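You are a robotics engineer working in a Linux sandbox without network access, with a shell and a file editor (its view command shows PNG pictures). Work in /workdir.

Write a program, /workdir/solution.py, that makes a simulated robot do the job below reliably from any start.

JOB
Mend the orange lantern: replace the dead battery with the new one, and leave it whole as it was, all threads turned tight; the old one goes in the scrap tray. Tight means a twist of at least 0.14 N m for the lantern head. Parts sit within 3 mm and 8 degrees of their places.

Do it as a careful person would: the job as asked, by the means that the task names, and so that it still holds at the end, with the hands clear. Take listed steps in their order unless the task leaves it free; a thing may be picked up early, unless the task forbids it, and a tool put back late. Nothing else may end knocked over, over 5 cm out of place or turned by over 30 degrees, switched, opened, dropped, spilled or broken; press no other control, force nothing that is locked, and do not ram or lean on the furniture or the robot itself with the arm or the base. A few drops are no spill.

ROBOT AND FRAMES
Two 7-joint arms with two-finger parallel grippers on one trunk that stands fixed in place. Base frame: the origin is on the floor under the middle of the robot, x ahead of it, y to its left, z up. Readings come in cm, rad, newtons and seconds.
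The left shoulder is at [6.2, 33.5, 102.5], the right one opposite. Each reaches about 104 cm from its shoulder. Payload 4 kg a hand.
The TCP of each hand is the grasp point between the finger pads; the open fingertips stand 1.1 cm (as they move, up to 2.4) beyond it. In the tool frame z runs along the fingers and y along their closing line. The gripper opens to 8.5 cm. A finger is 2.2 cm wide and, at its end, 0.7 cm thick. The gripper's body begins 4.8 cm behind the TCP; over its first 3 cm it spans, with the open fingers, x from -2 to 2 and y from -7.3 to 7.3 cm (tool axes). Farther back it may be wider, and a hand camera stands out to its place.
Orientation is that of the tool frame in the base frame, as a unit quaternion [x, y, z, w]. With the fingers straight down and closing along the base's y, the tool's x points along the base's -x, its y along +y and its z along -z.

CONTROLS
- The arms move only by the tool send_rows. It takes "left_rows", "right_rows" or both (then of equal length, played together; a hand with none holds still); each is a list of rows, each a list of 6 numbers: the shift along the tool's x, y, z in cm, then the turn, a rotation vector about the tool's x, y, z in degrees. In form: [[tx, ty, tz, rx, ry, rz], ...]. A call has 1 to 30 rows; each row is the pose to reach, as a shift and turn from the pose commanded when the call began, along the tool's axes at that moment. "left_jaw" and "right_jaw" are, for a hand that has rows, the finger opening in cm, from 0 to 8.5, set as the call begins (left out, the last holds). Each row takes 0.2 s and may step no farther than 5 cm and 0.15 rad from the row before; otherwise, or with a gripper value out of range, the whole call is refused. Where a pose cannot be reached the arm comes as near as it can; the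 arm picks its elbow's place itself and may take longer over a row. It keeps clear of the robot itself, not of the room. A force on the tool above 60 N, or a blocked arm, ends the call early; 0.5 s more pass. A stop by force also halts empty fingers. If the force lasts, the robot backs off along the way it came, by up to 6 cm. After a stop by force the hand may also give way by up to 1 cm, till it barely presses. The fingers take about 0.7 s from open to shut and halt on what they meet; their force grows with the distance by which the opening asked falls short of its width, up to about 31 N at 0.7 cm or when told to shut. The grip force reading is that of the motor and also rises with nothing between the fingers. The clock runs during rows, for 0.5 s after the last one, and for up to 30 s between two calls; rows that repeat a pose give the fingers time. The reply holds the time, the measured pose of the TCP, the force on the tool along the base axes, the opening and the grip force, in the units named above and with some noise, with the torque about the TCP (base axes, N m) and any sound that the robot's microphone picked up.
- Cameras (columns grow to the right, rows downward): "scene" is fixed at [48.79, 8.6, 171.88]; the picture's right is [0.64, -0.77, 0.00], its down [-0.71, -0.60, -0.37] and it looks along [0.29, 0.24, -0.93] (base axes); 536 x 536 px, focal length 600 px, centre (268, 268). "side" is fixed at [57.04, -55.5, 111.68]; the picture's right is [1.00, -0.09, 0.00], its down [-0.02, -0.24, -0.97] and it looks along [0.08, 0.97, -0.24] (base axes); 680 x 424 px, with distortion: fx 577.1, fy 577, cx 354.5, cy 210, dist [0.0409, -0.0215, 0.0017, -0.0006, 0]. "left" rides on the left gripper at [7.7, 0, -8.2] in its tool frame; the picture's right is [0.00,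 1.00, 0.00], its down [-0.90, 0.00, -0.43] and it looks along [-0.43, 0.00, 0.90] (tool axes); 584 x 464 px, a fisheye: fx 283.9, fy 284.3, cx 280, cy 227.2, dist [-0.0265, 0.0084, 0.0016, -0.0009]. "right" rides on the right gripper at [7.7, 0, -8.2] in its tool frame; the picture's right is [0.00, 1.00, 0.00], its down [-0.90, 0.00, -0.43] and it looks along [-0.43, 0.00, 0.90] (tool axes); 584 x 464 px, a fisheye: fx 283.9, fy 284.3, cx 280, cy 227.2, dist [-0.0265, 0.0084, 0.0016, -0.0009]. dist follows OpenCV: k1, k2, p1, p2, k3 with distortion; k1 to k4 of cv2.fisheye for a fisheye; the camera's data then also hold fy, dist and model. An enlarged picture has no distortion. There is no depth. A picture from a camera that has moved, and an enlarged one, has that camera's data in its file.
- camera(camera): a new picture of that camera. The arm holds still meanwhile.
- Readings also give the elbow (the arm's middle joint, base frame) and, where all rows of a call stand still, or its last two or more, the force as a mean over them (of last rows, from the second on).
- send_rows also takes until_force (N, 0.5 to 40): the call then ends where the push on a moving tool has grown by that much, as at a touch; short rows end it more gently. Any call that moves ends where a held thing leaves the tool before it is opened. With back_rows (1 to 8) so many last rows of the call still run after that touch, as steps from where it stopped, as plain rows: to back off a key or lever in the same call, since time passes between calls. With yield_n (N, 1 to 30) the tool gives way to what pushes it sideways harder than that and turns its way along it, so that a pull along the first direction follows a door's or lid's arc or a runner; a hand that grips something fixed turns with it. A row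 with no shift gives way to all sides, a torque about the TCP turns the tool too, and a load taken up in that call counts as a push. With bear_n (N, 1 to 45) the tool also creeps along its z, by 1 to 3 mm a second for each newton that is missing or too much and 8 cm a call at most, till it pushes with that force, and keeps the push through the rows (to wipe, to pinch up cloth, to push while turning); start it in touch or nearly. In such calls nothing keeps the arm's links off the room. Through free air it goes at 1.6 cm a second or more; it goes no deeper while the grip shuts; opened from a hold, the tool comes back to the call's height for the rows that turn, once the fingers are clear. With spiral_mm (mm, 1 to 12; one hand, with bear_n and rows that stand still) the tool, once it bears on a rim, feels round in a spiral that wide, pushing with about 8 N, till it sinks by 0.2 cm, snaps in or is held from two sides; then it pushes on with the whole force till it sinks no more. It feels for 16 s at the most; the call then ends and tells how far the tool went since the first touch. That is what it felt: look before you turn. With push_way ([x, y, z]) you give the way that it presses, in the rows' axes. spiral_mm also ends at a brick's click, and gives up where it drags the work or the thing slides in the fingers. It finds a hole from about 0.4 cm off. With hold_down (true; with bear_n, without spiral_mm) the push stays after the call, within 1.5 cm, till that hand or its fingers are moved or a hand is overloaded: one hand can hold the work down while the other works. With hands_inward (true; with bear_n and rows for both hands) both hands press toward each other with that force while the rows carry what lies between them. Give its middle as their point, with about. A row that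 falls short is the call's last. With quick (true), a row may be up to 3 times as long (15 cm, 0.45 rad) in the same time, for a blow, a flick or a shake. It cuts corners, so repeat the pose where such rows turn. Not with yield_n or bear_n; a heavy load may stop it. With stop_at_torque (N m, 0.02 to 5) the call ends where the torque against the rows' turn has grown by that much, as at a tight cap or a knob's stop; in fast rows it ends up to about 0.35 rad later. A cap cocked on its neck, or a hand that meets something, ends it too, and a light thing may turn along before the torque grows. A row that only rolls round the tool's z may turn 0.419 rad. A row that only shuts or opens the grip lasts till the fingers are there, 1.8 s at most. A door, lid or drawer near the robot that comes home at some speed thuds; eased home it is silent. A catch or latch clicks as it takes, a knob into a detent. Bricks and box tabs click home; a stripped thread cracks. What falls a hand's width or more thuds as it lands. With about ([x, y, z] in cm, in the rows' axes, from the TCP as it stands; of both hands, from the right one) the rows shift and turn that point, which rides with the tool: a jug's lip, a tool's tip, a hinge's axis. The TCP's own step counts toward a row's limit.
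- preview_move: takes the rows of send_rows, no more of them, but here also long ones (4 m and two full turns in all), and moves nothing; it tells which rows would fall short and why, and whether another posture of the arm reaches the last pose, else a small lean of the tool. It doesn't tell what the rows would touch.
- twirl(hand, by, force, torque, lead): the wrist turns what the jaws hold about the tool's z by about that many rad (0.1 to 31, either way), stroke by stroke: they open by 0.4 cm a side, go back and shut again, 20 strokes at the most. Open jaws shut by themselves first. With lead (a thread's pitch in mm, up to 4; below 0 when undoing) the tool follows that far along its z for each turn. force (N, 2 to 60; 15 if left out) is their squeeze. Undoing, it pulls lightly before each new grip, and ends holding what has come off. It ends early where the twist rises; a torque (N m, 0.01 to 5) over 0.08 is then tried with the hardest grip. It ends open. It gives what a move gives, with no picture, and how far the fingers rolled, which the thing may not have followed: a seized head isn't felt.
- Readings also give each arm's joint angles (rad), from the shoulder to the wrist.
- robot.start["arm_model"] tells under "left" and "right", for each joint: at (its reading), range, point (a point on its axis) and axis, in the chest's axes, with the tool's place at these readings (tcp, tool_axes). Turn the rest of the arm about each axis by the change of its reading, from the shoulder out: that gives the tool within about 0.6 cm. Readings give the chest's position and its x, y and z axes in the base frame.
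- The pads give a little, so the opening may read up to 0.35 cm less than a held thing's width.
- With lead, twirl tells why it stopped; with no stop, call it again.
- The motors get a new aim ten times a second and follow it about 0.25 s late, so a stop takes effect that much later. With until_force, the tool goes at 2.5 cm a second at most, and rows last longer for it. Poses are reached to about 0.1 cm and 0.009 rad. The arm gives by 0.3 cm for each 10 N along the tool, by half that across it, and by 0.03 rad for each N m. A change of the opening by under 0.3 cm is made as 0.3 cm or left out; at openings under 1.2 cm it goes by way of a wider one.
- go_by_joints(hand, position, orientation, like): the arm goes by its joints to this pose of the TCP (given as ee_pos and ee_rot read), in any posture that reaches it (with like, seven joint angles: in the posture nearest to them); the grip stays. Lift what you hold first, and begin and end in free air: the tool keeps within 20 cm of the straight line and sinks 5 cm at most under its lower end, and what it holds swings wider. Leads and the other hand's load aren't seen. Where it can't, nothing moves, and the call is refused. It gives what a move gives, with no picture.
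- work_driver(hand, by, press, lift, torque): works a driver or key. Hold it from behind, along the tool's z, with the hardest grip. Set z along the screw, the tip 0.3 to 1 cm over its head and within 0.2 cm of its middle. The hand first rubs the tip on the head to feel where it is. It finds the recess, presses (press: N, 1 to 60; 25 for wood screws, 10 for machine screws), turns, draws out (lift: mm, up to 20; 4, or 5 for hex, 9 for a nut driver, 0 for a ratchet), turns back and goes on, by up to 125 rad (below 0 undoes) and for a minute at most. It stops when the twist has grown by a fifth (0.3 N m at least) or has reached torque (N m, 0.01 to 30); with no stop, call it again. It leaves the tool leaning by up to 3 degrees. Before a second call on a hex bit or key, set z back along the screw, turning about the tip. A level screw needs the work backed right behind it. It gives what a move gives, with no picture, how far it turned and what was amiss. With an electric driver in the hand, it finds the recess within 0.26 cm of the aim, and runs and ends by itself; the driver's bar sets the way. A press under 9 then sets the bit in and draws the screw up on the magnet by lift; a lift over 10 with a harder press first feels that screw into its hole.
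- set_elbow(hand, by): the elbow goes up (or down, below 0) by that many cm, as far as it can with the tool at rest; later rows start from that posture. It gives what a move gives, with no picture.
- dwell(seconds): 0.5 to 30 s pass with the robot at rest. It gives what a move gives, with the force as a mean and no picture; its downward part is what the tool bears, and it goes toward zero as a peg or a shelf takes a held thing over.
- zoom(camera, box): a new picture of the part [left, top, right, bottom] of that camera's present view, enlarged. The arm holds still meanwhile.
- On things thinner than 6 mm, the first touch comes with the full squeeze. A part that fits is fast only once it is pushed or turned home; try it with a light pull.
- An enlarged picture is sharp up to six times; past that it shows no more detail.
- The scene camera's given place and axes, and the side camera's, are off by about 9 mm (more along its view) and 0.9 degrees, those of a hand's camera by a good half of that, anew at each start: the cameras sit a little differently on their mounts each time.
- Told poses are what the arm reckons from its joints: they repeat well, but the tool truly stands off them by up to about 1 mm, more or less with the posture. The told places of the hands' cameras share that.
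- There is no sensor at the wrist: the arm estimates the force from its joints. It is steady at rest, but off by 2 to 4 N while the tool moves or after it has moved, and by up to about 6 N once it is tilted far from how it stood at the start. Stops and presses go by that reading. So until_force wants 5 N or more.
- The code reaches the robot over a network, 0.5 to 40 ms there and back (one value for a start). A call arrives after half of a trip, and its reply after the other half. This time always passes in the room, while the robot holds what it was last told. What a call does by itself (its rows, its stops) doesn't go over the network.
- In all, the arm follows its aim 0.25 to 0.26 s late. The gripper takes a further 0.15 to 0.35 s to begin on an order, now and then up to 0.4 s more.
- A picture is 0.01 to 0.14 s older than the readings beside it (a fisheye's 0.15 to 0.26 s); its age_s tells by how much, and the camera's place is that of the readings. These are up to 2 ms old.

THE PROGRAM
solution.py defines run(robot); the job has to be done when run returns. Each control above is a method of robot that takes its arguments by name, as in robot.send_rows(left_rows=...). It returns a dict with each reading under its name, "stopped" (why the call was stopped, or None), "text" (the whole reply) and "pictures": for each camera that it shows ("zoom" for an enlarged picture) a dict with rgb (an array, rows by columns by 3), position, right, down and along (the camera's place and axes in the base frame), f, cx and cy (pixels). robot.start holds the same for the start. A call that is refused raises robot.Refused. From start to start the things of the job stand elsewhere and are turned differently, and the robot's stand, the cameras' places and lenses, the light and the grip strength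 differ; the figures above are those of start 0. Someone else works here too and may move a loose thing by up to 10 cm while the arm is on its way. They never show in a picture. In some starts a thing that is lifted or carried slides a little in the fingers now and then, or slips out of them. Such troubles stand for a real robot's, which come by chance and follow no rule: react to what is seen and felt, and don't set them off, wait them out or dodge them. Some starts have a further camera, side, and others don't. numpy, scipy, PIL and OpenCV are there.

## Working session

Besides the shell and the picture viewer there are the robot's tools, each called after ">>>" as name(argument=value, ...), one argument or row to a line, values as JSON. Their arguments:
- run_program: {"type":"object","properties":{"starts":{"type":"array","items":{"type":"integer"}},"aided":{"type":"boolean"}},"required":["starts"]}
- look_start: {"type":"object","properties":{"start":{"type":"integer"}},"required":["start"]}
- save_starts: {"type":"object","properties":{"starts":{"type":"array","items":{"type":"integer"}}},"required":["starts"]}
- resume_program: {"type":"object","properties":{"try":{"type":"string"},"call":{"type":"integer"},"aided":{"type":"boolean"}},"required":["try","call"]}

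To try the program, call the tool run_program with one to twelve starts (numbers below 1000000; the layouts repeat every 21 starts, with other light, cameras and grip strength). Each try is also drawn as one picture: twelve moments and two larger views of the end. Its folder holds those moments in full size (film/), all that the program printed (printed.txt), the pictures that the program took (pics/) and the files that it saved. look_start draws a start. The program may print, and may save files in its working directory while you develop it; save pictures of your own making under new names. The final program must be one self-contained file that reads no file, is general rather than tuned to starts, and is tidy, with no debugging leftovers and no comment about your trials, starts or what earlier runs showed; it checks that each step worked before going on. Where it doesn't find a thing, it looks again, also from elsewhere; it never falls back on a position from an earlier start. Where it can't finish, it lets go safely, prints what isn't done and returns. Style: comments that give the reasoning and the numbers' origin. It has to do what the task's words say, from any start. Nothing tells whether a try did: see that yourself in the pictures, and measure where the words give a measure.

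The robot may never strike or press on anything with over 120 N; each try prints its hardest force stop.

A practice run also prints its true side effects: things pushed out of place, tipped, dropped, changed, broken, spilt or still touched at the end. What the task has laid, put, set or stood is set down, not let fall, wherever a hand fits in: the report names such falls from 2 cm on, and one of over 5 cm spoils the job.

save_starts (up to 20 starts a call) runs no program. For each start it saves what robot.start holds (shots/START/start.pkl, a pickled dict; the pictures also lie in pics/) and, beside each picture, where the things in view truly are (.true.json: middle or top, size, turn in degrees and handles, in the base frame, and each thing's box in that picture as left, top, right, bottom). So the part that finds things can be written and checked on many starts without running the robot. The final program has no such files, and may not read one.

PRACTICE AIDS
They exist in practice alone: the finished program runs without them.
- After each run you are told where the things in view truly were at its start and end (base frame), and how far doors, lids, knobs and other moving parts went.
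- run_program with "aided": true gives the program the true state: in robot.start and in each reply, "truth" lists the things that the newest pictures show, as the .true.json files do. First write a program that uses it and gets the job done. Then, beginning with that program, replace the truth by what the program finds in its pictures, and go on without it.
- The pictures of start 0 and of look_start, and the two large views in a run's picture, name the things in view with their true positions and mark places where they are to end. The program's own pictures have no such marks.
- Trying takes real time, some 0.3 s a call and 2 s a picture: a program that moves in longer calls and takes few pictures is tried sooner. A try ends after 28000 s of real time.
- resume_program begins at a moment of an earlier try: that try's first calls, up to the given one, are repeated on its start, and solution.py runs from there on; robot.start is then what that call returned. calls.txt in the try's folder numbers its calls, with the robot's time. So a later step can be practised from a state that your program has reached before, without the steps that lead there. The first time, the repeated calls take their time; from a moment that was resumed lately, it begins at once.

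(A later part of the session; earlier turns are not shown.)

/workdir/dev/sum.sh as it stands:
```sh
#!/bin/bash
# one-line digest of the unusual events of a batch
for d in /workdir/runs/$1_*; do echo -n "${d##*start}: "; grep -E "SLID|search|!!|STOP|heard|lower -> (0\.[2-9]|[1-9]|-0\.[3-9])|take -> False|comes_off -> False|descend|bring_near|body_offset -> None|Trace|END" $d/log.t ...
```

>>> run_program(
  starts=[1004,200,201,202,203,204,205,206,207,208,210,211],
  aided=true,
)

```text
start 1004: the program ran to its end; ended at 440 s after 287 calls; force stops 0; side effects: none; picture: runs/023_start1004/film.png
truly, at the start (base frame, cm): lantern body middle [68.7, 36.3, 76.9], turned -104.0 degrees; new battery middle [61.0, 27.7, 77.1], turned 99.0 degrees; reflector cup middle [68.7, 36.3, 83.3], turned -104.0 degrees; thick lens middle [68.7, 36.3, 85.0], turned -104.0 degrees; lantern head middle [68.7, 36.3, 82.5], turned -104.0 degrees; scrap tray inside top [81.2, 21.0, 74.4], turned -90.0 degrees; duster middle [63.8, 8.0, 75.6], its own corners [[55.3, 17.1, 74.6], [53.4, -1.1, 74.5], [74.4, -1.0, 74.5], [74.6, 17.1, 74.5]], 54% lying open; rag dish middle [64.0, 8.0, 75.1], turned -90.0 degrees; card holder middle [42.0, 86.2, 74.9], turned 0.0 degrees
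truly, at the end (base frame, cm): lantern body middle [69.6, 36.3, 76.9], turned -109.0 degrees; new battery middle [69.6, 36.3, 78.3], turned -109.0 degrees; contact cap middle [69.7, 36.4, 80.9], turned -102.0 degrees; light puck middle [69.7, 36.4, 82.6], turned -107.0 degrees; reflector cup middle [69.6, 36.4, 83.3], turned -105.0 degrees; thick lens middle [69.6, 36.5, 85.0], turned -105.0 degrees; lantern head middle [69.6, 36.3, 82.5], turned -21.0 degrees; dead battery middle [80.4, 21.1, 77.5], turned 171.0 degrees; scrap tray inside top [81.2, 21.0, 74.4], turned -90.0 degrees; scrap tray middle [81.2, 21.0, 75.5], turned -90.0 degrees; lantern leaflet middle [101.8, 35.9, 87.3], turned -91.0 degrees; duster middle [63.8, 8.0, 75.6], its own corners [[55.3, 17.1, 74.6], [53.4, -1.1, 74.5], [74.4, -1.0, 74.5], [74.6, 17.1, 74.5]], 54% lying open; rag dish middle [64.0, 8.0, 75.1], turned -90.0 degrees
Looking again: the cap with light, reflector and lens has slipped from the fingers.

start 200: the program ran to its end; ended at 437 s after 289 calls; force stops 0; side effects: none; picture: runs/023_start200/film.png
truly, at the start (base frame, cm): lantern body middle [74.7, 28.4, 76.9], turned -97.0 degrees; new battery middle [62.0, 27.2, 77.1], turned 127.0 degrees; reflector cup middle [74.7, 28.4, 83.3], turned -97.0 degrees; thick lens middle [74.7, 28.4, 85.0], turned -97.0 degrees; lantern head middle [74.7, 28.4, 82.5], turned -97.0 degrees; scrap tray inside top [86.2, 21.0, 74.4], turned -90.0 degrees
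truly, at the end (base frame, cm): lantern body middle [76.8, 28.4, 76.9], turned -109.0 degrees; new battery middle [76.9, 28.5, 78.3], turned 71.0 degrees; contact cap middle [76.9, 28.5, 80.9], turned -109.0 degrees; light puck middle [76.9, 28.6, 82.6], turned -109.0 degrees; reflector cup middle [76.9, 28.6, 83.3], turned -109.0 degrees; thick lens middle [76.9, 28.6, 85.0], turned -109.0 degrees; lantern head middle [76.8, 28.4, 82.5], turned 8.0 degrees; dead battery middle [85.3, 21.2, 77.5], turned -9.0 degrees; scrap tray inside top [86.2, 21.0, 74.4], turned -90.0 degrees; scrap tray middle [86.2, 21.0, 75.5], turned -90.0 degrees; duster middle [68.8, 8.0, 75.6], its own corners [[60.3, 17.1, 74.6], [58.4, -1.1, 74.5], [79.4, -1.0, 74.5], [79.6, 17.1, 74.5]], 54% lying open; rag dish middle [69.0, 8.0, 75.1], turned -90.0 degrees; lantern leaflet middle [105.8, 38.0, 87.3], turned -85.0 degrees

start 201: the program ran to its end; ended at 460 s after 290 calls; force stops 0; side effects: none; picture: runs/023_start201/film.png
truly, at the start (base frame, cm): lantern body middle [74.5, -16.5, 76.9], turned -76.0 degrees; new battery middle [64.5, -8.8, 77.1], turned 162.0 degrees; reflector cup middle [74.5, -16.5, 83.3], turned -76.0 degrees; thick lens middle [74.5, -16.5, 85.0], turned -76.0 degrees; lantern head middle [74.5, -16.5, 82.5], turned -76.0 degrees; scrap tray inside top [79.3, -35.5, 74.4], turned -135.0 degrees; duster middle [57.8, -32.3, 75.6], its own corners [[58.3, -20.0, 74.6], [44.0, -31.5, 74.5], [59.0, -46.2, 74.5], [71.9, -33.5, 74.5]], 54% lying open; rag dish middle [58.0, -32.5, 75.1], turned -135.0 degrees; swab tub middle [27.1, -69.7, 77.9], turned -135.0 degrees; dusting brush middle [21.4, -65.1, 78.5], turned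 -135.0 degrees; spray can middle [32.0, -75.2, 79.4], turned -135.0 degrees; oil dropper middle [17.2, -60.3, 77.7], turned -135.0 degrees; scrap tray middle [79.3, -35.5, 75.5], turned -135.0 degrees
truly, at the end (base frame, cm): lantern body middle [75.4, -16.1, 76.9], turned -86.0 degrees; new battery middle [75.4, -16.1, 78.3], turned 94.0 degrees; light puck middle [75.4, -16.0, 82.6], turned -85.0 degrees; reflector cup middle [75.4, -16.0, 83.3], turned -85.0 degrees; thick lens middle [75.4, -16.0, 85.0], turned -85.0 degrees; lantern head middle [75.4, -16.1, 82.5], turned -31.0 degrees; dead battery middle [78.3, -35.5, 77.5], turned -2.0 degrees; scrap tray inside top [79.3, -35.5, 74.4], turned -135.0 degrees; duster middle [57.6, -32.5, 75.6], its own corners [[58.2, -20.1, 74.6], [43.8, -31.5, 74.5], [58.6, -46.4, 74.5], [71.6, -33.9, 74.5]], 53% lying open; scrap tray middle [79.3, -35.5, 75.5], turned -135.0 degrees; rag dish middle [57.7, -32.7, 75.1], turned -136.0 degrees; lantern leaflet middle [105.1, -34.8, 87.3], turned -134.0 degrees

start 202: the program ran to its end; ended at 411 s after 266 calls; force stops 0; side effects: none; picture: runs/023_start202/film.png
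truly, at the start (base frame, cm): lantern body middle [61.4, 31.8, 76.9], turned -59.0 degrees; new battery middle [58.4, 22.3, 77.1], turned 130.0 degrees; reflector cup middle [61.4, 31.8, 83.3], turned -59.0 degrees; thick lens middle [61.4, 31.8, 85.0], turned -59.0 degrees; lantern head middle [61.4, 31.8, 82.5], turned -59.0 degrees; scrap tray inside top [81.2, 21.0, 74.4], turned -90.0 degrees; duster middle [63.8, 8.0, 75.6], its own corners [[55.3, 17.1, 74.6], [53.4, -1.1, 74.5], [74.4, -1.0, 74.5], [74.5, 17.1, 74.5]], 54% lying open; rag dish middle [64.0, 8.0, 75.1], turned -90.0 degrees
truly, at the end (base frame, cm): lantern body middle [61.3, 31.8, 76.9], turned -62.0 degrees; new battery middle [61.3, 31.8, 78.3], turned 118.0 degrees; contact cap middle [61.3, 31.8, 80.9], turned -63.0 degrees; light puck middle [61.3, 31.9, 82.6], turned -63.0 degrees; reflector cup middle [61.3, 31.9, 83.3], turned -63.0 degrees; thick lens middle [61.3, 31.9, 85.0], turned -63.0 degrees; lantern head middle [61.3, 31.8, 82.5], turned 72.0 degrees; dead battery middle [80.2, 21.2, 77.5], turned -9.0 degrees; scrap tray inside top [81.2, 21.0, 74.4], turned -90.0 degrees; scrap tray middle [81.2, 21.0, 75.5], turned -90.0 degrees; duster middle [63.8, 8.0, 75.6], its own corners [[55.3, 17.1, 74.6], [53.4, -1.1, 74.5], [74.4, -1.0, 74.5], [74.5, 17.1, 74.5]], 54% lying open; rag dish middle [64.0, 8.0, 75.1], turned -90.0 degrees; lantern leaflet middle [99.5, 39.5, 87.3], turned -92.0 degrees

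start 203: the program ran to its end; ended at 405 s after 279 calls; force stops 0; side effects: none; picture: runs/023_start203/film.png
truly, at the start (base frame, cm): lantern body middle [64.8, 31.7, 76.9], turned -123.0 degrees; new battery middle [57.8, 21.6, 77.1], turned 26.0 degrees; reflector cup middle [64.8, 31.7, 83.3], turned -123.0 degrees; thick lens middle [64.8, 31.7, 85.0], turned -123.0 degrees; lantern head middle [64.8, 31.7, 82.5], turned -123.0 degrees; scrap tray inside top [81.2, 21.0, 74.4], turned -90.0 degrees; duster middle [63.8, 8.0, 75.6], its own corners [[55.3, 17.1, 74.6], [53.4, -1.1, 74.5], [74.4, -1.0, 74.5], [74.6, 17.1, 74.5]], 54% lying open; rag dish middle [64.0, 8.0, 75.1], turned -90.0 degrees
truly, at the end (base frame, cm): lantern body middle [65.8, 31.4, 76.9], turned -125.0 degrees; new battery middle [65.8, 31.4, 78.3], turned 55.0 degrees; contact cap middle [65.7, 31.5, 80.9], turned -125.0 degrees; light puck middle [65.7, 31.4, 82.6], turned -125.0 degrees; reflector cup middle [65.7, 31.5, 83.3], turned -125.0 degrees; thick lens middle [65.7, 31.4, 85.0], turned -125.0 degrees; lantern head middle [65.8, 31.4, 82.5], turned -142.0 degrees; dead battery middle [80.0, 21.1, 77.5], turned 171.0 degrees; scrap tray inside top [81.2, 21.0, 74.4], turned -90.0 degrees; scrap tray middle [81.2, 21.0, 75.5], turned -90.0 degrees; duster middle [63.8, 8.0, 75.6], its own corners [[55.3, 17.1, 74.6], [53.4, -1.1, 74.5], [74.4, -1.0, 74.5], [74.6, 17.1, 74.5]], 54% lying open; rag dish middle [64.0, 8.0, 75.1], turned -90.0 degrees; lantern leaflet middle [103.2, 26.1, 87.3], turned -102.0 degrees

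start 204: the program ran to its end; ended at 432 s after 284 calls; force stops 0; side effects: none; picture: runs/023_start204/film.png
truly, at the start (base frame, cm): lantern body middle [74.6, 43.4, 76.9], turned -53.0 degrees; new battery middle [70.2, 32.5, 77.1], turned -127.0 degrees; reflector cup middle [74.6, 43.4, 83.3], turned -53.0 degrees; thick lens middle [74.6, 43.4, 85.0], turned -53.0 degrees; lantern head middle [74.6, 43.4, 82.5], turned -53.0 degrees; scrap tray inside top [91.2, 26.0, 74.4], turned -90.0 degrees
truly, at the end (base frame, cm): lantern body middle [75.9, 44.1, 76.9], turned -58.0 degrees; new battery middle [76.0, 44.1, 78.3], turned 122.0 degrees; contact cap middle [75.9, 44.1, 80.9], turned -58.0 degrees; light puck middle [75.9, 44.1, 82.6], turned -57.0 degrees; reflector cup middle [76.0, 44.1, 83.3], turned -58.0 degrees; thick lens middle [76.0, 44.0, 85.0], turned -58.0 degrees; lantern head middle [75.9, 44.1, 82.5], turned -120.0 degrees; dead battery middle [90.3, 26.0, 77.5], turned -5.0 degrees; scrap tray inside top [91.2, 26.0, 74.4], turned -90.0 degrees; scrap tray middle [91.2, 26.0, 75.5], turned -90.0 degrees; duster middle [73.8, 13.0, 75.6], its own corners [[65.3, 22.1, 74.6], [63.4, 3.9, 74.5], [84.4, 4.0, 74.5], [84.6, 22.1, 74.5]], 54% lying open; rag dish middle [74.0, 13.0, 75.1], turned -90.0 degrees

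start 205: the program ran to its end; ended at 418 s after 286 calls; force stops 0; side effects: none; picture: runs/023_start205/film.png
truly, at the start (base frame, cm): lantern body middle [62.4, 34.5, 76.9], turned -108.0 degrees; new battery middle [71.2, 34.1, 77.1], turned 54.0 degrees; reflector cup middle [62.4, 34.5, 83.3], turned -108.0 degrees; thick lens middle [62.4, 34.5, 85.0], turned -108.0 degrees; lantern head middle [62.4, 34.5, 82.5], turned -108.0 degrees; scrap tray inside top [81.2, 21.0, 74.4], turned -90.0 degrees; duster middle [63.8, 8.0, 75.6], its own corners [[55.3, 17.1, 74.6], [53.4, -1.1, 74.5], [74.4, -1.0, 74.5], [74.6, 17.1, 74.5]], 54% lying open; rag dish middle [64.0, 8.0, 75.1], turned -90.0 degrees
truly, at the end (base frame, cm): lantern body middle [63.1, 34.4, 76.9], turned -114.0 degrees; new battery middle [63.1, 34.5, 78.3], turned 66.0 degrees; contact cap middle [63.1, 34.5, 80.9], turned -113.0 degrees; light puck middle [63.1, 34.6, 82.6], turned -113.0 degrees; reflector cup middle [63.1, 34.5, 83.3], turned -113.0 degrees; thick lens middle [63.1, 34.6, 85.0], turned -113.0 degrees; lantern head middle [63.1, 34.4, 82.5], turned -130.0 degrees; dead battery middle [80.2, 21.1, 77.5], turned 171.0 degrees; scrap tray inside top [81.2, 21.0, 74.4], turned -90.0 degrees; scrap tray middle [81.2, 21.0, 75.5], turned -90.0 degrees; duster middle [63.8, 8.0, 75.6], its own corners [[55.3, 17.1, 74.6], [53.4, -1.1, 74.5], [74.4, -1.0, 74.5], [74.6, 17.1, 74.5]], 54% lying open; rag dish middle [64.0, 8.0, 75.1], turned -90.0 degrees; lantern leaflet middle [101.8, 25.2, 87.3], turned -90.0 degrees

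start 206: the program ran to its end; ended at 425 s after 286 calls; force stops 0; side effects: none; picture: runs/023_start206/film.png
truly, at the start (base frame, cm): lantern body middle [68.7, 36.3, 76.9], turned -104.0 degrees; new battery middle [61.0, 27.7, 77.1], turned 99.0 degrees; reflector cup middle [68.7, 36.3, 83.3], turned -104.0 degrees; thick lens middle [68.7, 36.3, 85.0], turned -104.0 degrees; lantern head middle [68.7, 36.3, 82.5], turned -104.0 degrees; scrap tray inside top [81.2, 21.0, 74.4], turned -90.0 degrees; duster middle [63.8, 8.0, 75.6], its own corners [[55.3, 17.1, 74.6], [53.4, -1.1, 74.5], [74.4, -1.0, 74.5], [74.6, 17.1, 74.5]], 54% lying open; rag dish middle [64.0, 8.0, 75.1], turned -90.0 degrees
truly, at the end (base frame, cm): lantern body middle [69.7, 36.1, 76.9], turned -116.0 degrees; new battery middle [69.7, 36.0, 78.3], turned -116.0 degrees; contact cap middle [69.8, 36.0, 80.9], turned -115.0 degrees; light puck middle [69.8, 36.0, 82.6], turned -116.0 degrees; reflector cup middle [69.8, 36.0, 83.3], turned -116.0 degrees; thick lens middle [69.7, 36.0, 85.0], turned -116.0 degrees; lantern head middle [69.7, 36.1, 82.5], turned -18.0 degrees; dead battery middle [80.2, 21.1, 77.5], turned 171.0 degrees; scrap tray inside top [81.2, 21.0, 74.4], turned -90.0 degrees; scrap tray middle [81.2, 21.0, 75.5], turned -90.0 degrees; lantern leaflet middle [101.8, 35.9, 87.3], turned -91.0 degrees; duster middle [63.7, 7.7, 75.6], its own corners [[55.4, 16.9, 74.6], [53.3, -1.3, 74.5], [74.3, -1.3, 74.5], [74.6, 16.7, 74.5]], 52% lying open; rag dish middle [64.0, 7.7, 75.1], turned -91.0 degrees

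start 207: the program ran to its end; ended at 406 s after 275 calls; force stops 0; side effects: none; picture: runs/023_start207/film.png
truly, at the start (base frame, cm): lantern body middle [59.9, 34.2, 76.9], turned -124.0 degrees; new battery middle [71.9, 30.2, 77.1], turned 169.0 degrees; reflector cup middle [59.9, 34.2, 83.3], turned -124.0 degrees; thick lens middle [59.9, 34.2, 85.0], turned -124.0 degrees; lantern head middle [59.9, 34.2, 82.5], turned -124.0 degrees; scrap tray inside top [81.2, 21.0, 74.4], turned -90.0 degrees; duster middle [63.8, 8.0, 75.6], its own corners [[55.3, 17.1, 74.6], [53.4, -1.1, 74.5], [74.4, -1.0, 74.5], [74.5, 17.1, 74.5]], 54% lying open; rag dish middle [64.0, 8.0, 75.1], turned -90.0 degrees
truly, at the end (base frame, cm): lantern body middle [60.7, 34.3, 76.9], turned -133.0 degrees; new battery middle [60.7, 34.3, 78.3], turned -133.0 degrees; contact cap middle [60.7, 34.4, 80.9], turned -132.0 degrees; light puck middle [60.6, 34.3, 82.6], turned -132.0 degrees; reflector cup middle [60.6, 34.3, 83.3], turned -132.0 degrees; thick lens middle [60.6, 34.3, 85.0], turned -132.0 degrees; lantern head middle [60.7, 34.3, 82.5], turned -150.0 degrees; dead battery middle [80.3, 21.0, 77.5], turned 171.0 degrees; scrap tray inside top [81.2, 21.0, 74.4], turned -90.0 degrees; scrap tray middle [81.2, 21.0, 75.5], turned -90.0 degrees; duster middle [63.8, 8.0, 75.6], its own corners [[55.3, 17.1, 74.6], [53.4, -1.1, 74.5], [74.4, -1.0, 74.5], [74.5, 17.1, 74.5]], 54% lying open; rag dish middle [64.0, 8.0, 75.1], turned -90.0 degrees; lantern leaflet middle [98.2, 34.4, 87.3], turned -92.0 degrees

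start 208: the program ran to its end; ended at 423 s after 285 calls; force stops 0; side effects: none; picture: runs/023_start208/film.png
truly, at the start (base frame, cm): lantern body middle [67.2, 45.4, 76.9], turned -85.0 degrees; new battery middle [59.7, 32.5, 77.1], turned -63.0 degrees; reflector cup middle [67.2, 45.4, 83.3], turned -85.0 degrees; thick lens middle [67.2, 45.4, 85.0], turned -85.0 degrees; lantern head middle [67.2, 45.4, 82.5], turned -85.0 degrees; scrap tray inside top [71.2, 31.8, 74.4], turned -92.0 degrees; duster middle [63.8, 13.0, 75.6], its own corners [[55.3, 22.1, 74.6], [53.4, 3.9, 74.5], [74.4, 4.0, 74.5], [74.6, 22.1, 74.5]], 54% lying open; rag dish middle [64.0, 13.0, 75.1], turned -90.0 degrees
truly, at the end (base frame, cm): lantern body middle [67.7, 45.4, 76.9], turned -94.0 degrees; new battery middle [67.7, 45.4, 78.3], turned 86.0 degrees; contact cap middle [67.7, 45.5, 80.9], turned -93.0 degrees; light puck middle [67.7, 45.4, 82.6], turned -93.0 degrees; reflector cup middle [67.7, 45.4, 83.3], turned -94.0 degrees; thick lens middle [67.7, 45.4, 85.0], turned -94.0 degrees; lantern head middle [67.7, 45.4, 82.5], turned -6.0 degrees; dead battery middle [70.2, 31.8, 77.5], turned 179.0 degrees; scrap tray inside top [71.2, 31.8, 74.4], turned -92.0 degrees; scrap tray middle [71.2, 31.8, 75.5], turned -92.0 degrees; lantern leaflet middle [93.8, 29.8, 87.3], turned -89.0 degrees; duster middle [63.8, 13.0, 75.6], its own corners [[55.3, 22.1, 74.6], [53.4, 3.9, 74.5], [74.4, 4.0, 74.5], [74.6, 22.1, 74.5]], 54% lying open; rag dish middle [64.0, 13.0, 75.1], turned -90.0 degrees

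start 210: the program ran to its end; ended at 413 s after 272 calls; force stops 0; side effects: none; picture: runs/023_start210/film.png
truly, at the start (base frame, cm): lantern body middle [68.7, 36.7, 76.9], turned -90.0 degrees; new battery middle [59.9, 41.2, 77.1], turned -86.0 degrees; reflector cup middle [68.7, 36.7, 83.3], turned -90.0 degrees; thick lens middle [68.7, 36.7, 85.0], turned -90.0 degrees; lantern head middle [68.7, 36.7, 82.5], turned -90.0 degrees; scrap tray inside top [81.2, 21.0, 74.4], turned -90.0 degrees; duster middle [63.8, 8.0, 75.6], its own corners [[55.3, 17.1, 74.6], [53.4, -1.1, 74.5], [74.4, -1.0, 74.5], [74.6, 17.1, 74.5]], 54% lying open; rag dish middle [64.0, 8.0, 75.1], turned -90.0 degrees
truly, at the end (base frame, cm): lantern body middle [69.5, 36.9, 76.9], turned -95.0 degrees; new battery middle [69.5, 36.9, 78.3], turned -95.0 degrees; contact cap middle [69.5, 36.9, 80.9], turned -95.0 degrees; light puck middle [69.5, 37.0, 82.6], turned -95.0 degrees; reflector cup middle [69.5, 37.0, 83.3], turned -95.0 degrees; thick lens middle [69.5, 37.0, 85.0], turned -95.0 degrees; lantern head middle [69.5, 36.9, 82.5], turned -14.0 degrees; dead battery middle [80.2, 21.1, 77.5], turned 171.0 degrees; scrap tray inside top [81.2, 21.0, 74.4], turned -90.0 degrees; scrap tray middle [81.2, 21.0, 75.5], turned -90.0 degrees; duster middle [63.8, 8.0, 75.6], its own corners [[55.3, 17.1, 74.6], [53.4, -1.1, 74.5], [74.4, -1.0, 74.5], [74.6, 17.1, 74.5]], 54% lying open; rag dish middle [64.0, 8.0, 75.1], turned -90.0 degrees; lantern leaflet middle [101.7, 21.4, 87.3], turned -88.0 degrees

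start 211: the program ran to its end; ended at 404 s after 268 calls; force stops 0; side effects: none; picture: runs/023_start211/film.png
truly, at the start (base frame, cm): lantern body middle [64.9, 28.5, 76.9], turned -155.0 degrees; new battery middle [52.9, 34.6, 77.1], turned 106.0 degrees; reflector cup middle [64.9, 28.5, 83.3], turned -155.0 degrees; thick lens middle [64.9, 28.5, 85.0], turned -155.0 degrees; lantern head middle [64.9, 28.5, 82.5], turned -155.0 degrees; scrap tray inside top [81.2, 21.0, 74.4], turned -90.0 degrees; duster middle [63.8, 8.0, 75.6], its own corners [[55.3, 17.1, 74.6], [53.4, -1.1, 74.5], [74.4, -1.0, 74.5], [74.5, 17.1, 74.5]], 54% lying open; rag dish middle [64.0, 8.0, 75.1], turned -90.0 degrees
truly, at the end (base frame, cm): lantern body middle [65.8, 28.2, 76.9], turned -160.0 degrees; new battery middle [65.8, 28.1, 78.3], turned -160.0 degrees; contact cap middle [65.8, 28.2, 80.9], turned -160.0 degrees; light puck middle [65.8, 28.1, 82.6], turned -160.0 degrees; reflector cup middle [65.8, 28.2, 83.3], turned -159.0 degrees; thick lens middle [65.8, 28.1, 85.0], turned -159.0 degrees; lantern head middle [65.8, 28.2, 82.5], turned -80.0 degrees; dead battery middle [80.2, 21.1, 77.5], turned 171.0 degrees; scrap tray inside top [81.2, 21.0, 74.4], turned -90.0 degrees; scrap tray middle [81.2, 21.0, 75.5], turned -90.0 degrees; duster middle [63.8, 8.0, 75.6], its own corners [[55.3, 17.1, 74.6], [53.4, -1.1, 74.5], [74.4, -1.0, 74.5], [74.5, 17.1, 74.5]], 54% lying open; rag dish middle [64.0, 8.0, 75.1], turned -90.0 degrees; lantern leaflet middle [103.5, 25.6, 87.3], turned -86.0 degrees
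```

```bash
cd /workdir; dev/sum.sh 023 900
```

```text
1004: 131 SL [ 0.03 -0.03 -0.02 0.57] 0.80 T[0.05 0.04 0.12] pic 16|207 SL [-0.15 0.06 0.39 -0.58] 0.64 T[0.11 0. 0.08] pic 37|266 STOP the held thing left the tool; the commanded p|266 !! check_hold Lost the cap with light, reflector and lens has slipped from the fingers|266 !! lift Lost the cap with light, reflector and lens has slipped from the fingers|266 !! pick Lost the cap with light, reflector and lens has slipped from the fingers|266 !! put_on Lost the cap with light, reflector and lens has slipped from the fingers|266 !! put_stack_on Lost the cap with light, reflector and lens has slipped from the fingers|275 search cap with|439 END 0|

200: 132 SL [0.09 0.06 0.02 0.54] 0.78 T[-0.06 -0.02 -0.03] pic 16|437 END 0|

201: 134 SL [ 0.05 0.03 -0.11 0.57] 0.72 T[ 0.07 -0.09 0.13] pic 16|211 lower -> 0.23|324 lower -> 0.25|460 END 0|

202: 130 SL [ 0.04 0.01 -0.1 0.53] 0.79 T[ 0.07 -0.09 -0.1 ] pic 16|301 lower -> 2.29|411 END 0|

203: 128 SL [ 0.02 -0.03 -0.01 0.24] 0.79 T[ 0.01 -0. 0.05] pic 16|229 lower -> 0.26|271 search head|405 END 0|

204: 131 SL [ 0.02 -0. -0.06 0.11] 0.79 T[0.07 0.04 0.03] pic 16|432 END 0|

205: 131 SL [ 0.03 -0.03 -0.02 0.08] 0.80 T[ 0.07 -0.03 -0.04] pic 16|418 END 0|

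206: 132 SL [-0.01 0.01 -0.07 0.34] 0.80 T[-0.02 -0.08 -0.03] pic 16|425 END 0|

207: 129 SL [-0.05 -0.03 -0.06 0.09] 0.80 T[ 0.05 0.03 -0.04] pic 16|405 END 0|

208: 130 SL [-0.03 -0.06 -0.07 0.26] 0.76 T[0.01 0.06 0.02] pic 16|208 search new batt|423 END 0|

210: 134 SL [ 0.1 -0.02 0.12 0.47] 0.82 T[ 0.04 0.09 -0.06] pic 16|413 END 0|

211: 129 SL [-0.08 -0.04 -0.06 0.2 ] 0.82 T[-0.05 -0.02 -0.03] pic 16|255 SL [ 0.15 -0.02 0.01 -0.77] 0.79 T[-0.25 -0.05 -0.32] pic 53|268 lower -> 0.39|404 END 0|
```

```bash
cd /workdir; ls; ls dev src runs | head -150; wc -l src/*
```

```text
dev
pics
runs
shots
solution.py
src
start0
dev:
base.py
col.py
col2.py
debug.py
e1.py
e2.py
ed.py
holds.pkl
last.sh
lib.py
m1.png
m2.png
mk.sh
mm.py
montage.py
mounts.pkl
pp.py
show.py
src_v1
sum.sh
t1.py
t10.py
t11.py
t12.py
t2.py
t3.py
t4.py
t5.py
t6.py
t7.py
t8.py
t9.py
v0.py
v1.py

runs:
002_start0
003_start0
004_start0
005_start0
006_start0
007_start0
008_start0
009_start0
010_start0
011_start0
012_start0
013_start0
014_start1
015_start1
016_start1
017_start1
018_start10
018_start11
018_start13
018_start14
018_start15
018_start2
018_start3
018_start4
018_start5
018_start7
018_start8
018_start9
019_start100
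019_start109
019_start111
020_start1000
020_start1001
020_start1002
020_start1003
020_start1004
020_start1005
020_start1006
020_start1008
020_start1009
020_start1017
020_start1019
020_start1020
021_start1001
022_start1001
022_start1002
022_start1004
022_start1017
023_start1004
023_start200
023_start201
023_start202
023_start203
023_start204
023_start205
023_start206
023_start207
023_start208
023_start210
023_start211

src:
10_shapes.py
20_vision.py
30_arm.py
40_things.py
50_eyes.py
60_hands.py
70_job.py
  115 src/10_shapes.py
  215 src/20_vision.py
   95 src/30_arm.py
  132 src/40_things.py
  330 src/50_eyes.py
  223 src/60_hands.py
  233 src/70_job.py
 1343 total
```

```bash
cd /workdir; cat src/10_shapes.py src/20_vision.py
```

```text
"""Change the battery of the orange lantern.

The lantern is a white body on a black foot. The battery stands in a pocket of the body, on it
rests a loose stack (contact cap, light, reflector, lens), and the orange head is screwed down
over that. One arm unscrews the head, lifts the stack off in one piece, swaps the batteries and
builds the lantern up again, pressing the foot on the bench so that the body doesn't turn along.

Each thing is measured just before it is handled, by fitting its outline to the edges in the
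hand camera's picture. Lengths are in cm and angles in degrees.
"""
import contextlib
import copy
import math

import cv2
import numpy as np
from scipy import ndimage
from scipy.spatial.transform import Rotation

UP = np.array([0.0, 0.0, 1.0])
DOWN = Rotation.from_quat([0, 1, 0, 0])     # the tool with its fingers straight down, at yaw 0
STILL = [0.0] * 6


class GiveUp(Exception):
    """The job can't be carried on."""


class Lost(Exception):
    """The thing that should be in the fingers isn't."""


def turn(axis, angle):
    return Rotation.from_euler(axis, angle, degrees=True)


def attitude(yaw, lean=0.0):
    """The tool pointing down, turned by yaw, then leant about the fingers' closing line."""
    return turn('z', yaw) * DOWN * turn('y', lean)


def nearest(angle, to, period=360):
    return angle + period * round((to - angle) / period)


def bearing(vector):
    return math.degrees(math.atan2(vector[1], vector[0]))


def apart(a, b):
    return math.hypot(a[0] - b[0], a[1] - b[1])


# ---------------------------------------------------------------------------------------------
# Shapes. A shape is a list of convex parts (corner points, surface), each hiding those before
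# it as seen from above. Its origin is the middle of its underside. The sizes are the parts'
# own, measured by fitting these outlines to close-up pictures.

def drum(*sections, x=0.0):
    """A round part from its (radius, height) sections."""
    around = np.radians(np.arange(0, 360, 6))
    return np.vstack([np.c_[x + r * np.cos(around), r * np.sin(around), np.full(60, z)]
                      for r, z in sections])


def block(xs, ys, zs):
    return np.array([[x, y, z] for x in xs for y in ys for z in zs], float)


def rounded(half_x, half_y, z, radius=0.95):
    """A rectangle with round corners, with points all along its sides as a fisheye bends them."""
    circle = drum((8, z))
    core = np.clip(circle, [radius - half_x, radius - half_y, z], [half_x - radius, half_y - radius, z])
    return core + radius * (circle - core) / np.linalg.norm(circle - core, axis=1, keepdims=True)


def posed(parts, at, rotation=Rotation.identity()):
    return [(rotation.apply(points) + at, surface) for points, surface in parts]


def battery(surface, terminal, hidden=0.0):
    """A battery, its long side along x, without the lower end that a pocket hides."""
    return [(block((-1.74, 1.74), (-1.09, 1.09), (hidden, 6.1)), surface),
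            (drum((terminal, 6.29), x=-1), 'trim'), (drum((terminal, 6.29), x=1), 'trim')]


NECK = 5.8      # height of the body's top, into which the pocket is sunk
TRAVEL = 0.6    # of the head on its thread: three turns of 2 mm
BODY = [(drum((4.19, 0), (4.19, 0.85)), 'dark'),
        (drum((2.8, 1.03), (2.8, 4.75), (2.35, NECK)), 'white')]
POCKET = [(drum((2.35, NECK)), 'trim'), (block((-1.81, 1.81), (-1.16, 1.16), (NECK,)), 'dark')]
STACK = [(drum((2.39, 0), (2.39, 2.15)), 'blue'), (drum((2.34, 2.15), (2.34, 5.05)), 'black'),
         (drum((2.07, 4.95), (2.04, 5.9)), 'trim')]
HEAD = [(drum((2.85, 0), (2.85, 6.97), (2.72, 7.25)), 'orange'), (drum((1.8, 7.25)), 'hole')]
TRAY = [(np.vstack([rounded(5.7, 4.7, 0), rounded(6, 5, 2.7), rounded(6, 5, 3)]), 'red')]


def finger_length(gap):
    """How far the fingertips stand beyond the TCP: they swing on links 5.7 long, which stand
    straight at an opening of 1.2 and give the stated 1.1 at the full opening."""
    return 2.4 - 5.715 + math.sqrt(5.715 ** 2 - (gap / 2 - 0.59) ** 2)


def gripper(gap):
    """Body, pads, knuckles and links of the gripper in the tool frame."""
    tip, half = finger_length(gap), gap / 2
    parts = [block((-2, 2), (-7.3, 7.3), (-7.8, -5.4))]
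    for side in (1, -1):
        parts += [block((-1.1, 1.1), (half, half + 0.8), (tip - 0.1, tip - 3.9)) * [1, side, 1],
                  block((-1.4, 1.4), (half + 0.7, half + 2.2), (tip - 2.4, tip - 5)) * [1, side, 1],
                  np.vstack([block((-1.5, 1.5), (half + 0.2, half + 3.5), (tip - 4.6,)),
                             block((-2, 2), (1.6, 7.3), (-5.4,))]) * [1, side, 1]]
    return [(points, None) for points in parts]


# ---------------------------------------------------------------------------------------------
# Pictures

BENCH_RGB = np.array([125, 150, 129])   # pictures are balanced so that the bench has this colour

# Ranges of hue (degrees), saturation and value of the surfaces in a balanced picture. The
# battery's sides mirror the bench and go green, but stay far more saturated than it.
COLOURS = {'bench': [(95, 150, 0.09, 0.28, 0.22, 9)],
           'orange': [(6.5, 26, 0.35, 1, 0.1, 9)],
           'red': [(-14, 6.5, 0.3, 1, 0.15, 9)],
           'teal': [(152, 195, 0.12, 1, 0.12, 9), (130, 152, 0.3, 1, 0.12, 9)],
           'blue': [(175, 245, 0.2, 1, 0, 0.5)],
           'white': [(-60, 300, 0, 0.14, 0.24, 9)],
           'dark': [(-60, 300, 0, 1, 0, 0.3)],
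           'black': [(-60, 300, 0, 1, 0, 0.33)]}

# The mix of R, G and B that drops when one leaves a surface; at the others any change counts.
EDGES = {'dark': (-0.6, -0.4, 0), 'white': (0.5, 0, 0.5), 'orange': (1, -1, 0),
         'red': (1, -1, 0), 'teal': (-1.5, 0.4, 0.4), 'hole': (-1, 1, 0)}


def white_balance(picture):
    """Channel gains that undo a camera's colour cast, taken from the pale green bench top."""
    rgb = cv2.GaussianBlur(picture['rgb'].astype(np.float32), (0, 0), 1)
    hue, saturation, value = cv2.split(cv2.cvtColor(rgb / 255, cv2.COLOR_RGB2HSV))
    green = (hue > 60) & (hue < 172) & (saturation > 0.08) & (saturation < 0.35) & (value > 0.3)
    return BENCH_RGB / np.median(rgb[green], axis=0) if green.mean() > 0.02 else np.ones(3)


class View:
    """A picture with its camera, and the shapes known to stand in front of everything in it."""

    def __init__(self, picture, gain, mount=np.zeros(6), front=()):
        self.lens = picture
        self.rgb = cv2.GaussianBlur((picture['rgb'] * gain).astype(np.float32), (0, 0), 1)
        self.size = np.array(self.rgb.shape[1::-1])
        self.masks = {}
        self.remount(mount)
        self.hidden = np.uint8(0)
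        self.hidden = np.where(self.paint(front) > 0, 255, 0).astype(np.uint8)

    def remount(self, mount):
        """Correct the told camera pose by a shift and a rotation vector in its own axes."""
        axes = np.array([self.lens['right'], self.lens['down'], self.lens['along']])
        self.eye = np.array(self.lens['position']) + mount[:3] @ axes
        self.axes = Rotation.from_rotvec(mount[3:]).as_matrix().T @ axes

    def project(self, points):
        lens, ray = self.lens, (points - self.eye) @ self.axes.T
        if lens.get('model') == 'fisheye':
            off_axis = np.maximum(np.hypot(ray[..., 0], ray[..., 1]), 1e-9)
            angle = np.minimum(np.arctan2(off_axis, ray[..., 2]), 1.7)
            scale = angle * np.polyval([*lens['dist'][::-1], 1], angle ** 2) / off_axis
        else:
            scale = 1 / np.maximum(ray[..., 2], 0.5)
        focal = [lens['f'], lens.get('fy', lens['f'])]
        return ray[..., :2] * scale[..., None] * focal + [lens['cx'], lens['cy']]

    def mask(self, colour):
        if colour not in self.masks:
            hue, saturation, value = cv2.split(cv2.cvtColor(self.rgb / 255, cv2.COLOR_RGB2HSV))
            hue = (hue + 60) % 360 - 60
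            self.masks[colour] = np.any([(hue >= h0) & (hue < h1) & (saturation >= s0)
                                         & (saturation <= s1) & (value >= v0) & (value <= v1)
                                         for h0, h1, s0, s1, v0, v1 in COLOURS[colour]], axis=0)
        return self.masks[colour]

    def sample(self, image, points, outside=False):
        """The image's values where the points are seen."""
        pixel = self.project(points).round().astype(int)
        inside = ((pixel >= 0) & (pixel < self.size)).all(-1)
        pixel[~inside] = 0
        return np.where(inside, image[pixel[..., 1], pixel[..., 0]], outside)

    def paint(self, parts):
        """For each pixel the number of the foremost part, counted from 1: 0 where there is none,
        255 where a shape in front hides it."""
        numbers = np.zeros(self.rgb.shape[:2], np.uint8)
        for number, (points, _) in enumerate(parts, 1):
            corners = np.clip(self.project(points), -4000, 4000).round().astype(np.int32)
            cv2.fillConvexPoly(numbers, cv2.convexHull(corners), number)
        return numbers | self.hidden

    def likeness(self, parts):
        """How well the picture's colours suit the shape, from 0 to 1, and the share of bench just
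        around it. Small parts count for more than their area; a mostly hidden shape counts less."""
        pixels = self.project(np.vstack([points for points, _ in parts]))
        margin = int(np.clip(np.ptp(pixels, axis=0).min() / 6, 3, 30))
        left, top = np.clip(pixels.min(0).astype(int) - margin, 0, self.size - 1)
        right, bottom = np.clip(pixels.max(0).astype(int) + margin, 0, self.size - 1) + 1
        window = np.s_[top:bottom, left:right]
        numbers = self.paint(parts)[window]
        suited, weights = 0.0, 1e-9
        for number, (_, surface) in enumerate(parts, 1):
            own = numbers == number
            if surface in COLOURS and own.any():
                suited += self.mask(surface)[window][own].mean() * math.sqrt(own.sum())
                weights += math.sqrt(own.sum())
        area = cv2.contourArea(cv2.convexHull(pixels.astype(np.float32)))
        visible = np.count_nonzero((numbers > 0) & (numbers <= len(parts))) / max(area, 60)
        around = self.mask('bench')[window][numbers == 0]
        return suited / weights * min(1, visible / 0.6), around.mean() if around.size else 0.0

    def trace(self, parts, reach):
        """Every 4 px along the visible outline of the parts, search across it for an edge.

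        Returns for each sample the two corner points that it lies between, its share of the way,
        the outward normal, the edge's pixel and whether there was an edge at all."""
        foremost = cv2.dilate(self.paint(parts), np.ones((7, 7), np.uint8))
        steps = np.arange(-reach - 2, reach + 3)
        found, first = [], 0
        for number, (points, surface) in enumerate(parts, 1):
            pixels = self.project(points)
            hull = cv2.convexHull(pixels.astype(np.float32), returnPoints=False)[:, 0]
            sides = pixels[np.roll(hull, -1)] - pixels[hull]
            lengths = np.maximum(np.hypot(*sides.T), 1e-6)
            ends = np.cumsum(lengths)
            along = np.arange(2, ends[-1], 4)
            side = np.searchsorted(ends, along)
            share = 1 - (ends[side] - along) / lengths[side]
            spot = pixels[hull[side]] + sides[side] * share[:, None]
            seen = ((spot > 4) & (spot < self.size - 5)).all(1)
            seen[seen] = foremost[spot[seen, 1].astype(int), spot[seen, 0].astype(int)] <= number
            if seen.any():
                side, share, spot = side[seen], share[seen], spot[seen]
                normal = sides[side, ::-1] * [1, -1] / lengths[side, None]
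                line = (spot[:, None] + normal[:, None] * steps[:, None]).astype(np.float32)
                colours = cv2.remap(self.rgb, line[..., 0], line[..., 1], cv2.INTER_LINEAR,
                                    borderMode=cv2.BORDER_REPLICATE)
                drop = (colours[:, :-2] - colours[:, 2:]) / 2
                drop = (drop @ np.float32(EDGES[surface]) if surface in EDGES
                        else 0.7 * np.linalg.norm(drop, axis=2))
                before, here, after = drop[:, :-2], drop[:, 1:-1], drop[:, 2:]
                # Strong and near peaks win; 2 grey levels a pixel is just above the grain.
                merit = (((here >= before) & (here > after) & (here > 2)) * np.sqrt(np.abs(here))
                         * np.exp(-0.5 * (steps[2:-2] / reach) ** 2))
                best = np.arange(len(merit)), merit.argmax(1)
                bend = np.minimum(before[best] - 2 * here[best] + after[best], -1e-6)
                offset = steps[2:-2][best[1]] + np.clip((before[best] - after[best]) / bend / 2, -1, 1)
                found.append((first + hull[side], first + np.roll(hull, -1)[side], share, normal,
                              spot + normal * offset[:, None], merit[best] > 0))
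            first += len(points)
        return [np.concatenate(column) for column in zip(*found)]

    def misses(self, parts, trace):
        """By how many pixels the outline passes each traced edge."""
        start, end, share, normal, edge, _ = trace
        pixels = self.project(np.vstack([points for points, _ in parts]))
        return ((pixels[start] + (pixels[end] - pixels[start]) * share[:, None] - edge) * normal).sum(1)

    def same_edges(self, parts, later):
        """The share of the shape's crosswise edges that a later picture shows at the same pixels."""
        again = copy.copy(self)
        again.rgb = later.rgb
        *_, normal, edge, real = self.trace(parts, 8)
        *_, edge_later, real_later = again.trace(parts, 8)
        crosswise = real & (np.abs(normal[:, 1]) > 0.6)
        same = real_later & (np.hypot(*(edge_later - edge).T) < 2)
        return np.count_nonzero(same & crosswise) / max(1, np.count_nonzero(crosswise))


def fit(views, model, guess, spread, reaches):
    """Fit model(values, view), a shape, to the edges of the views.

    spread is how far each value may be expected to lie from its guess. The edges are traced anew
    within each of the shrinking reaches. Returns the values and the share of the outline that
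    has an edge within 1.5 px."""
    guess, spread = np.array(guess, float), np.array(spread, float)
    scaled, unit = np.zeros(len(guess)), np.eye(len(guess))

    def misses(scaled):
        return np.concatenate([view.misses(model(guess + scaled * spread, view), trace)
                               for view, trace in zip(views, traces)])

    for reach in reaches:
        traces = [view.trace(model(guess + scaled * spread, view), reach) for view in views]
        if not all(traces):
            return guess, 0.0
        real = np.concatenate([trace[5] for trace in traces])
        miss, step = misses(scaled), np.zeros(len(guess))
        slopes = np.stack([(misses(scaled + 0.01 * axis) - miss) / 0.01 for axis in unit], axis=1)
        for _ in range(6):
            # Cauchy weights drop stray edges. Neighbouring samples err together, so each counts
            # as if it were good to 2.5 px only.
            weight = real / (1 + ((miss + slopes @ step) / (reach / 4)) ** 2) / 2.5 ** 2
            step = -np.linalg.solve(slopes.T @ (slopes * weight[:, None]) + unit,
                                    slopes.T @ (weight * miss) + scaled)
        scaled = scaled + step
    return guess + scaled * spread, float(np.mean(real & (np.abs(misses(scaled)) < 1.5)))


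def scan(view, parts, places, yaws=(0,)):
    """The up to three places, with their yaws, at which the shape's colours suit the picture best.

    Only what has bench around it counts, which rules out the drawings on the leaflet."""
    quick = 1
    for points, surface in parts:
        if surface in COLOURS:
            inner = 0.8 * points[::max(1, len(points) // 16)] + 0.2 * points.mean(0)
            shown = view.mask(surface) & (view.hidden == 0)
            quick = quick * (0.05 + view.sample(shown, places[:, None] + inner).mean(1))
    ring = np.abs(np.vstack([points for points, _ in parts])[:, :2]).max() + 3
    around = view.sample(view.mask('bench'), places[:, None] + drum((ring, 0))[::4]).mean(1)
    rated = []
    for place in places[np.argsort(-quick * np.minimum(around, 0.2))[:150]]:
        for yaw in yaws:
            colour, bench = view.likeness(posed(parts, place, turn('z', yaw)))
            rated.append((colour * min(1, bench / 0.3), place, yaw))
    best = []
    for score, place, yaw in sorted(rated, key=lambda entry: -entry[0]):
        if score > 0.45 and len(best) < 3 and all(apart(place, other) > 2.5 for other, _ in best):
            best.append((place, yaw))
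    return best
```

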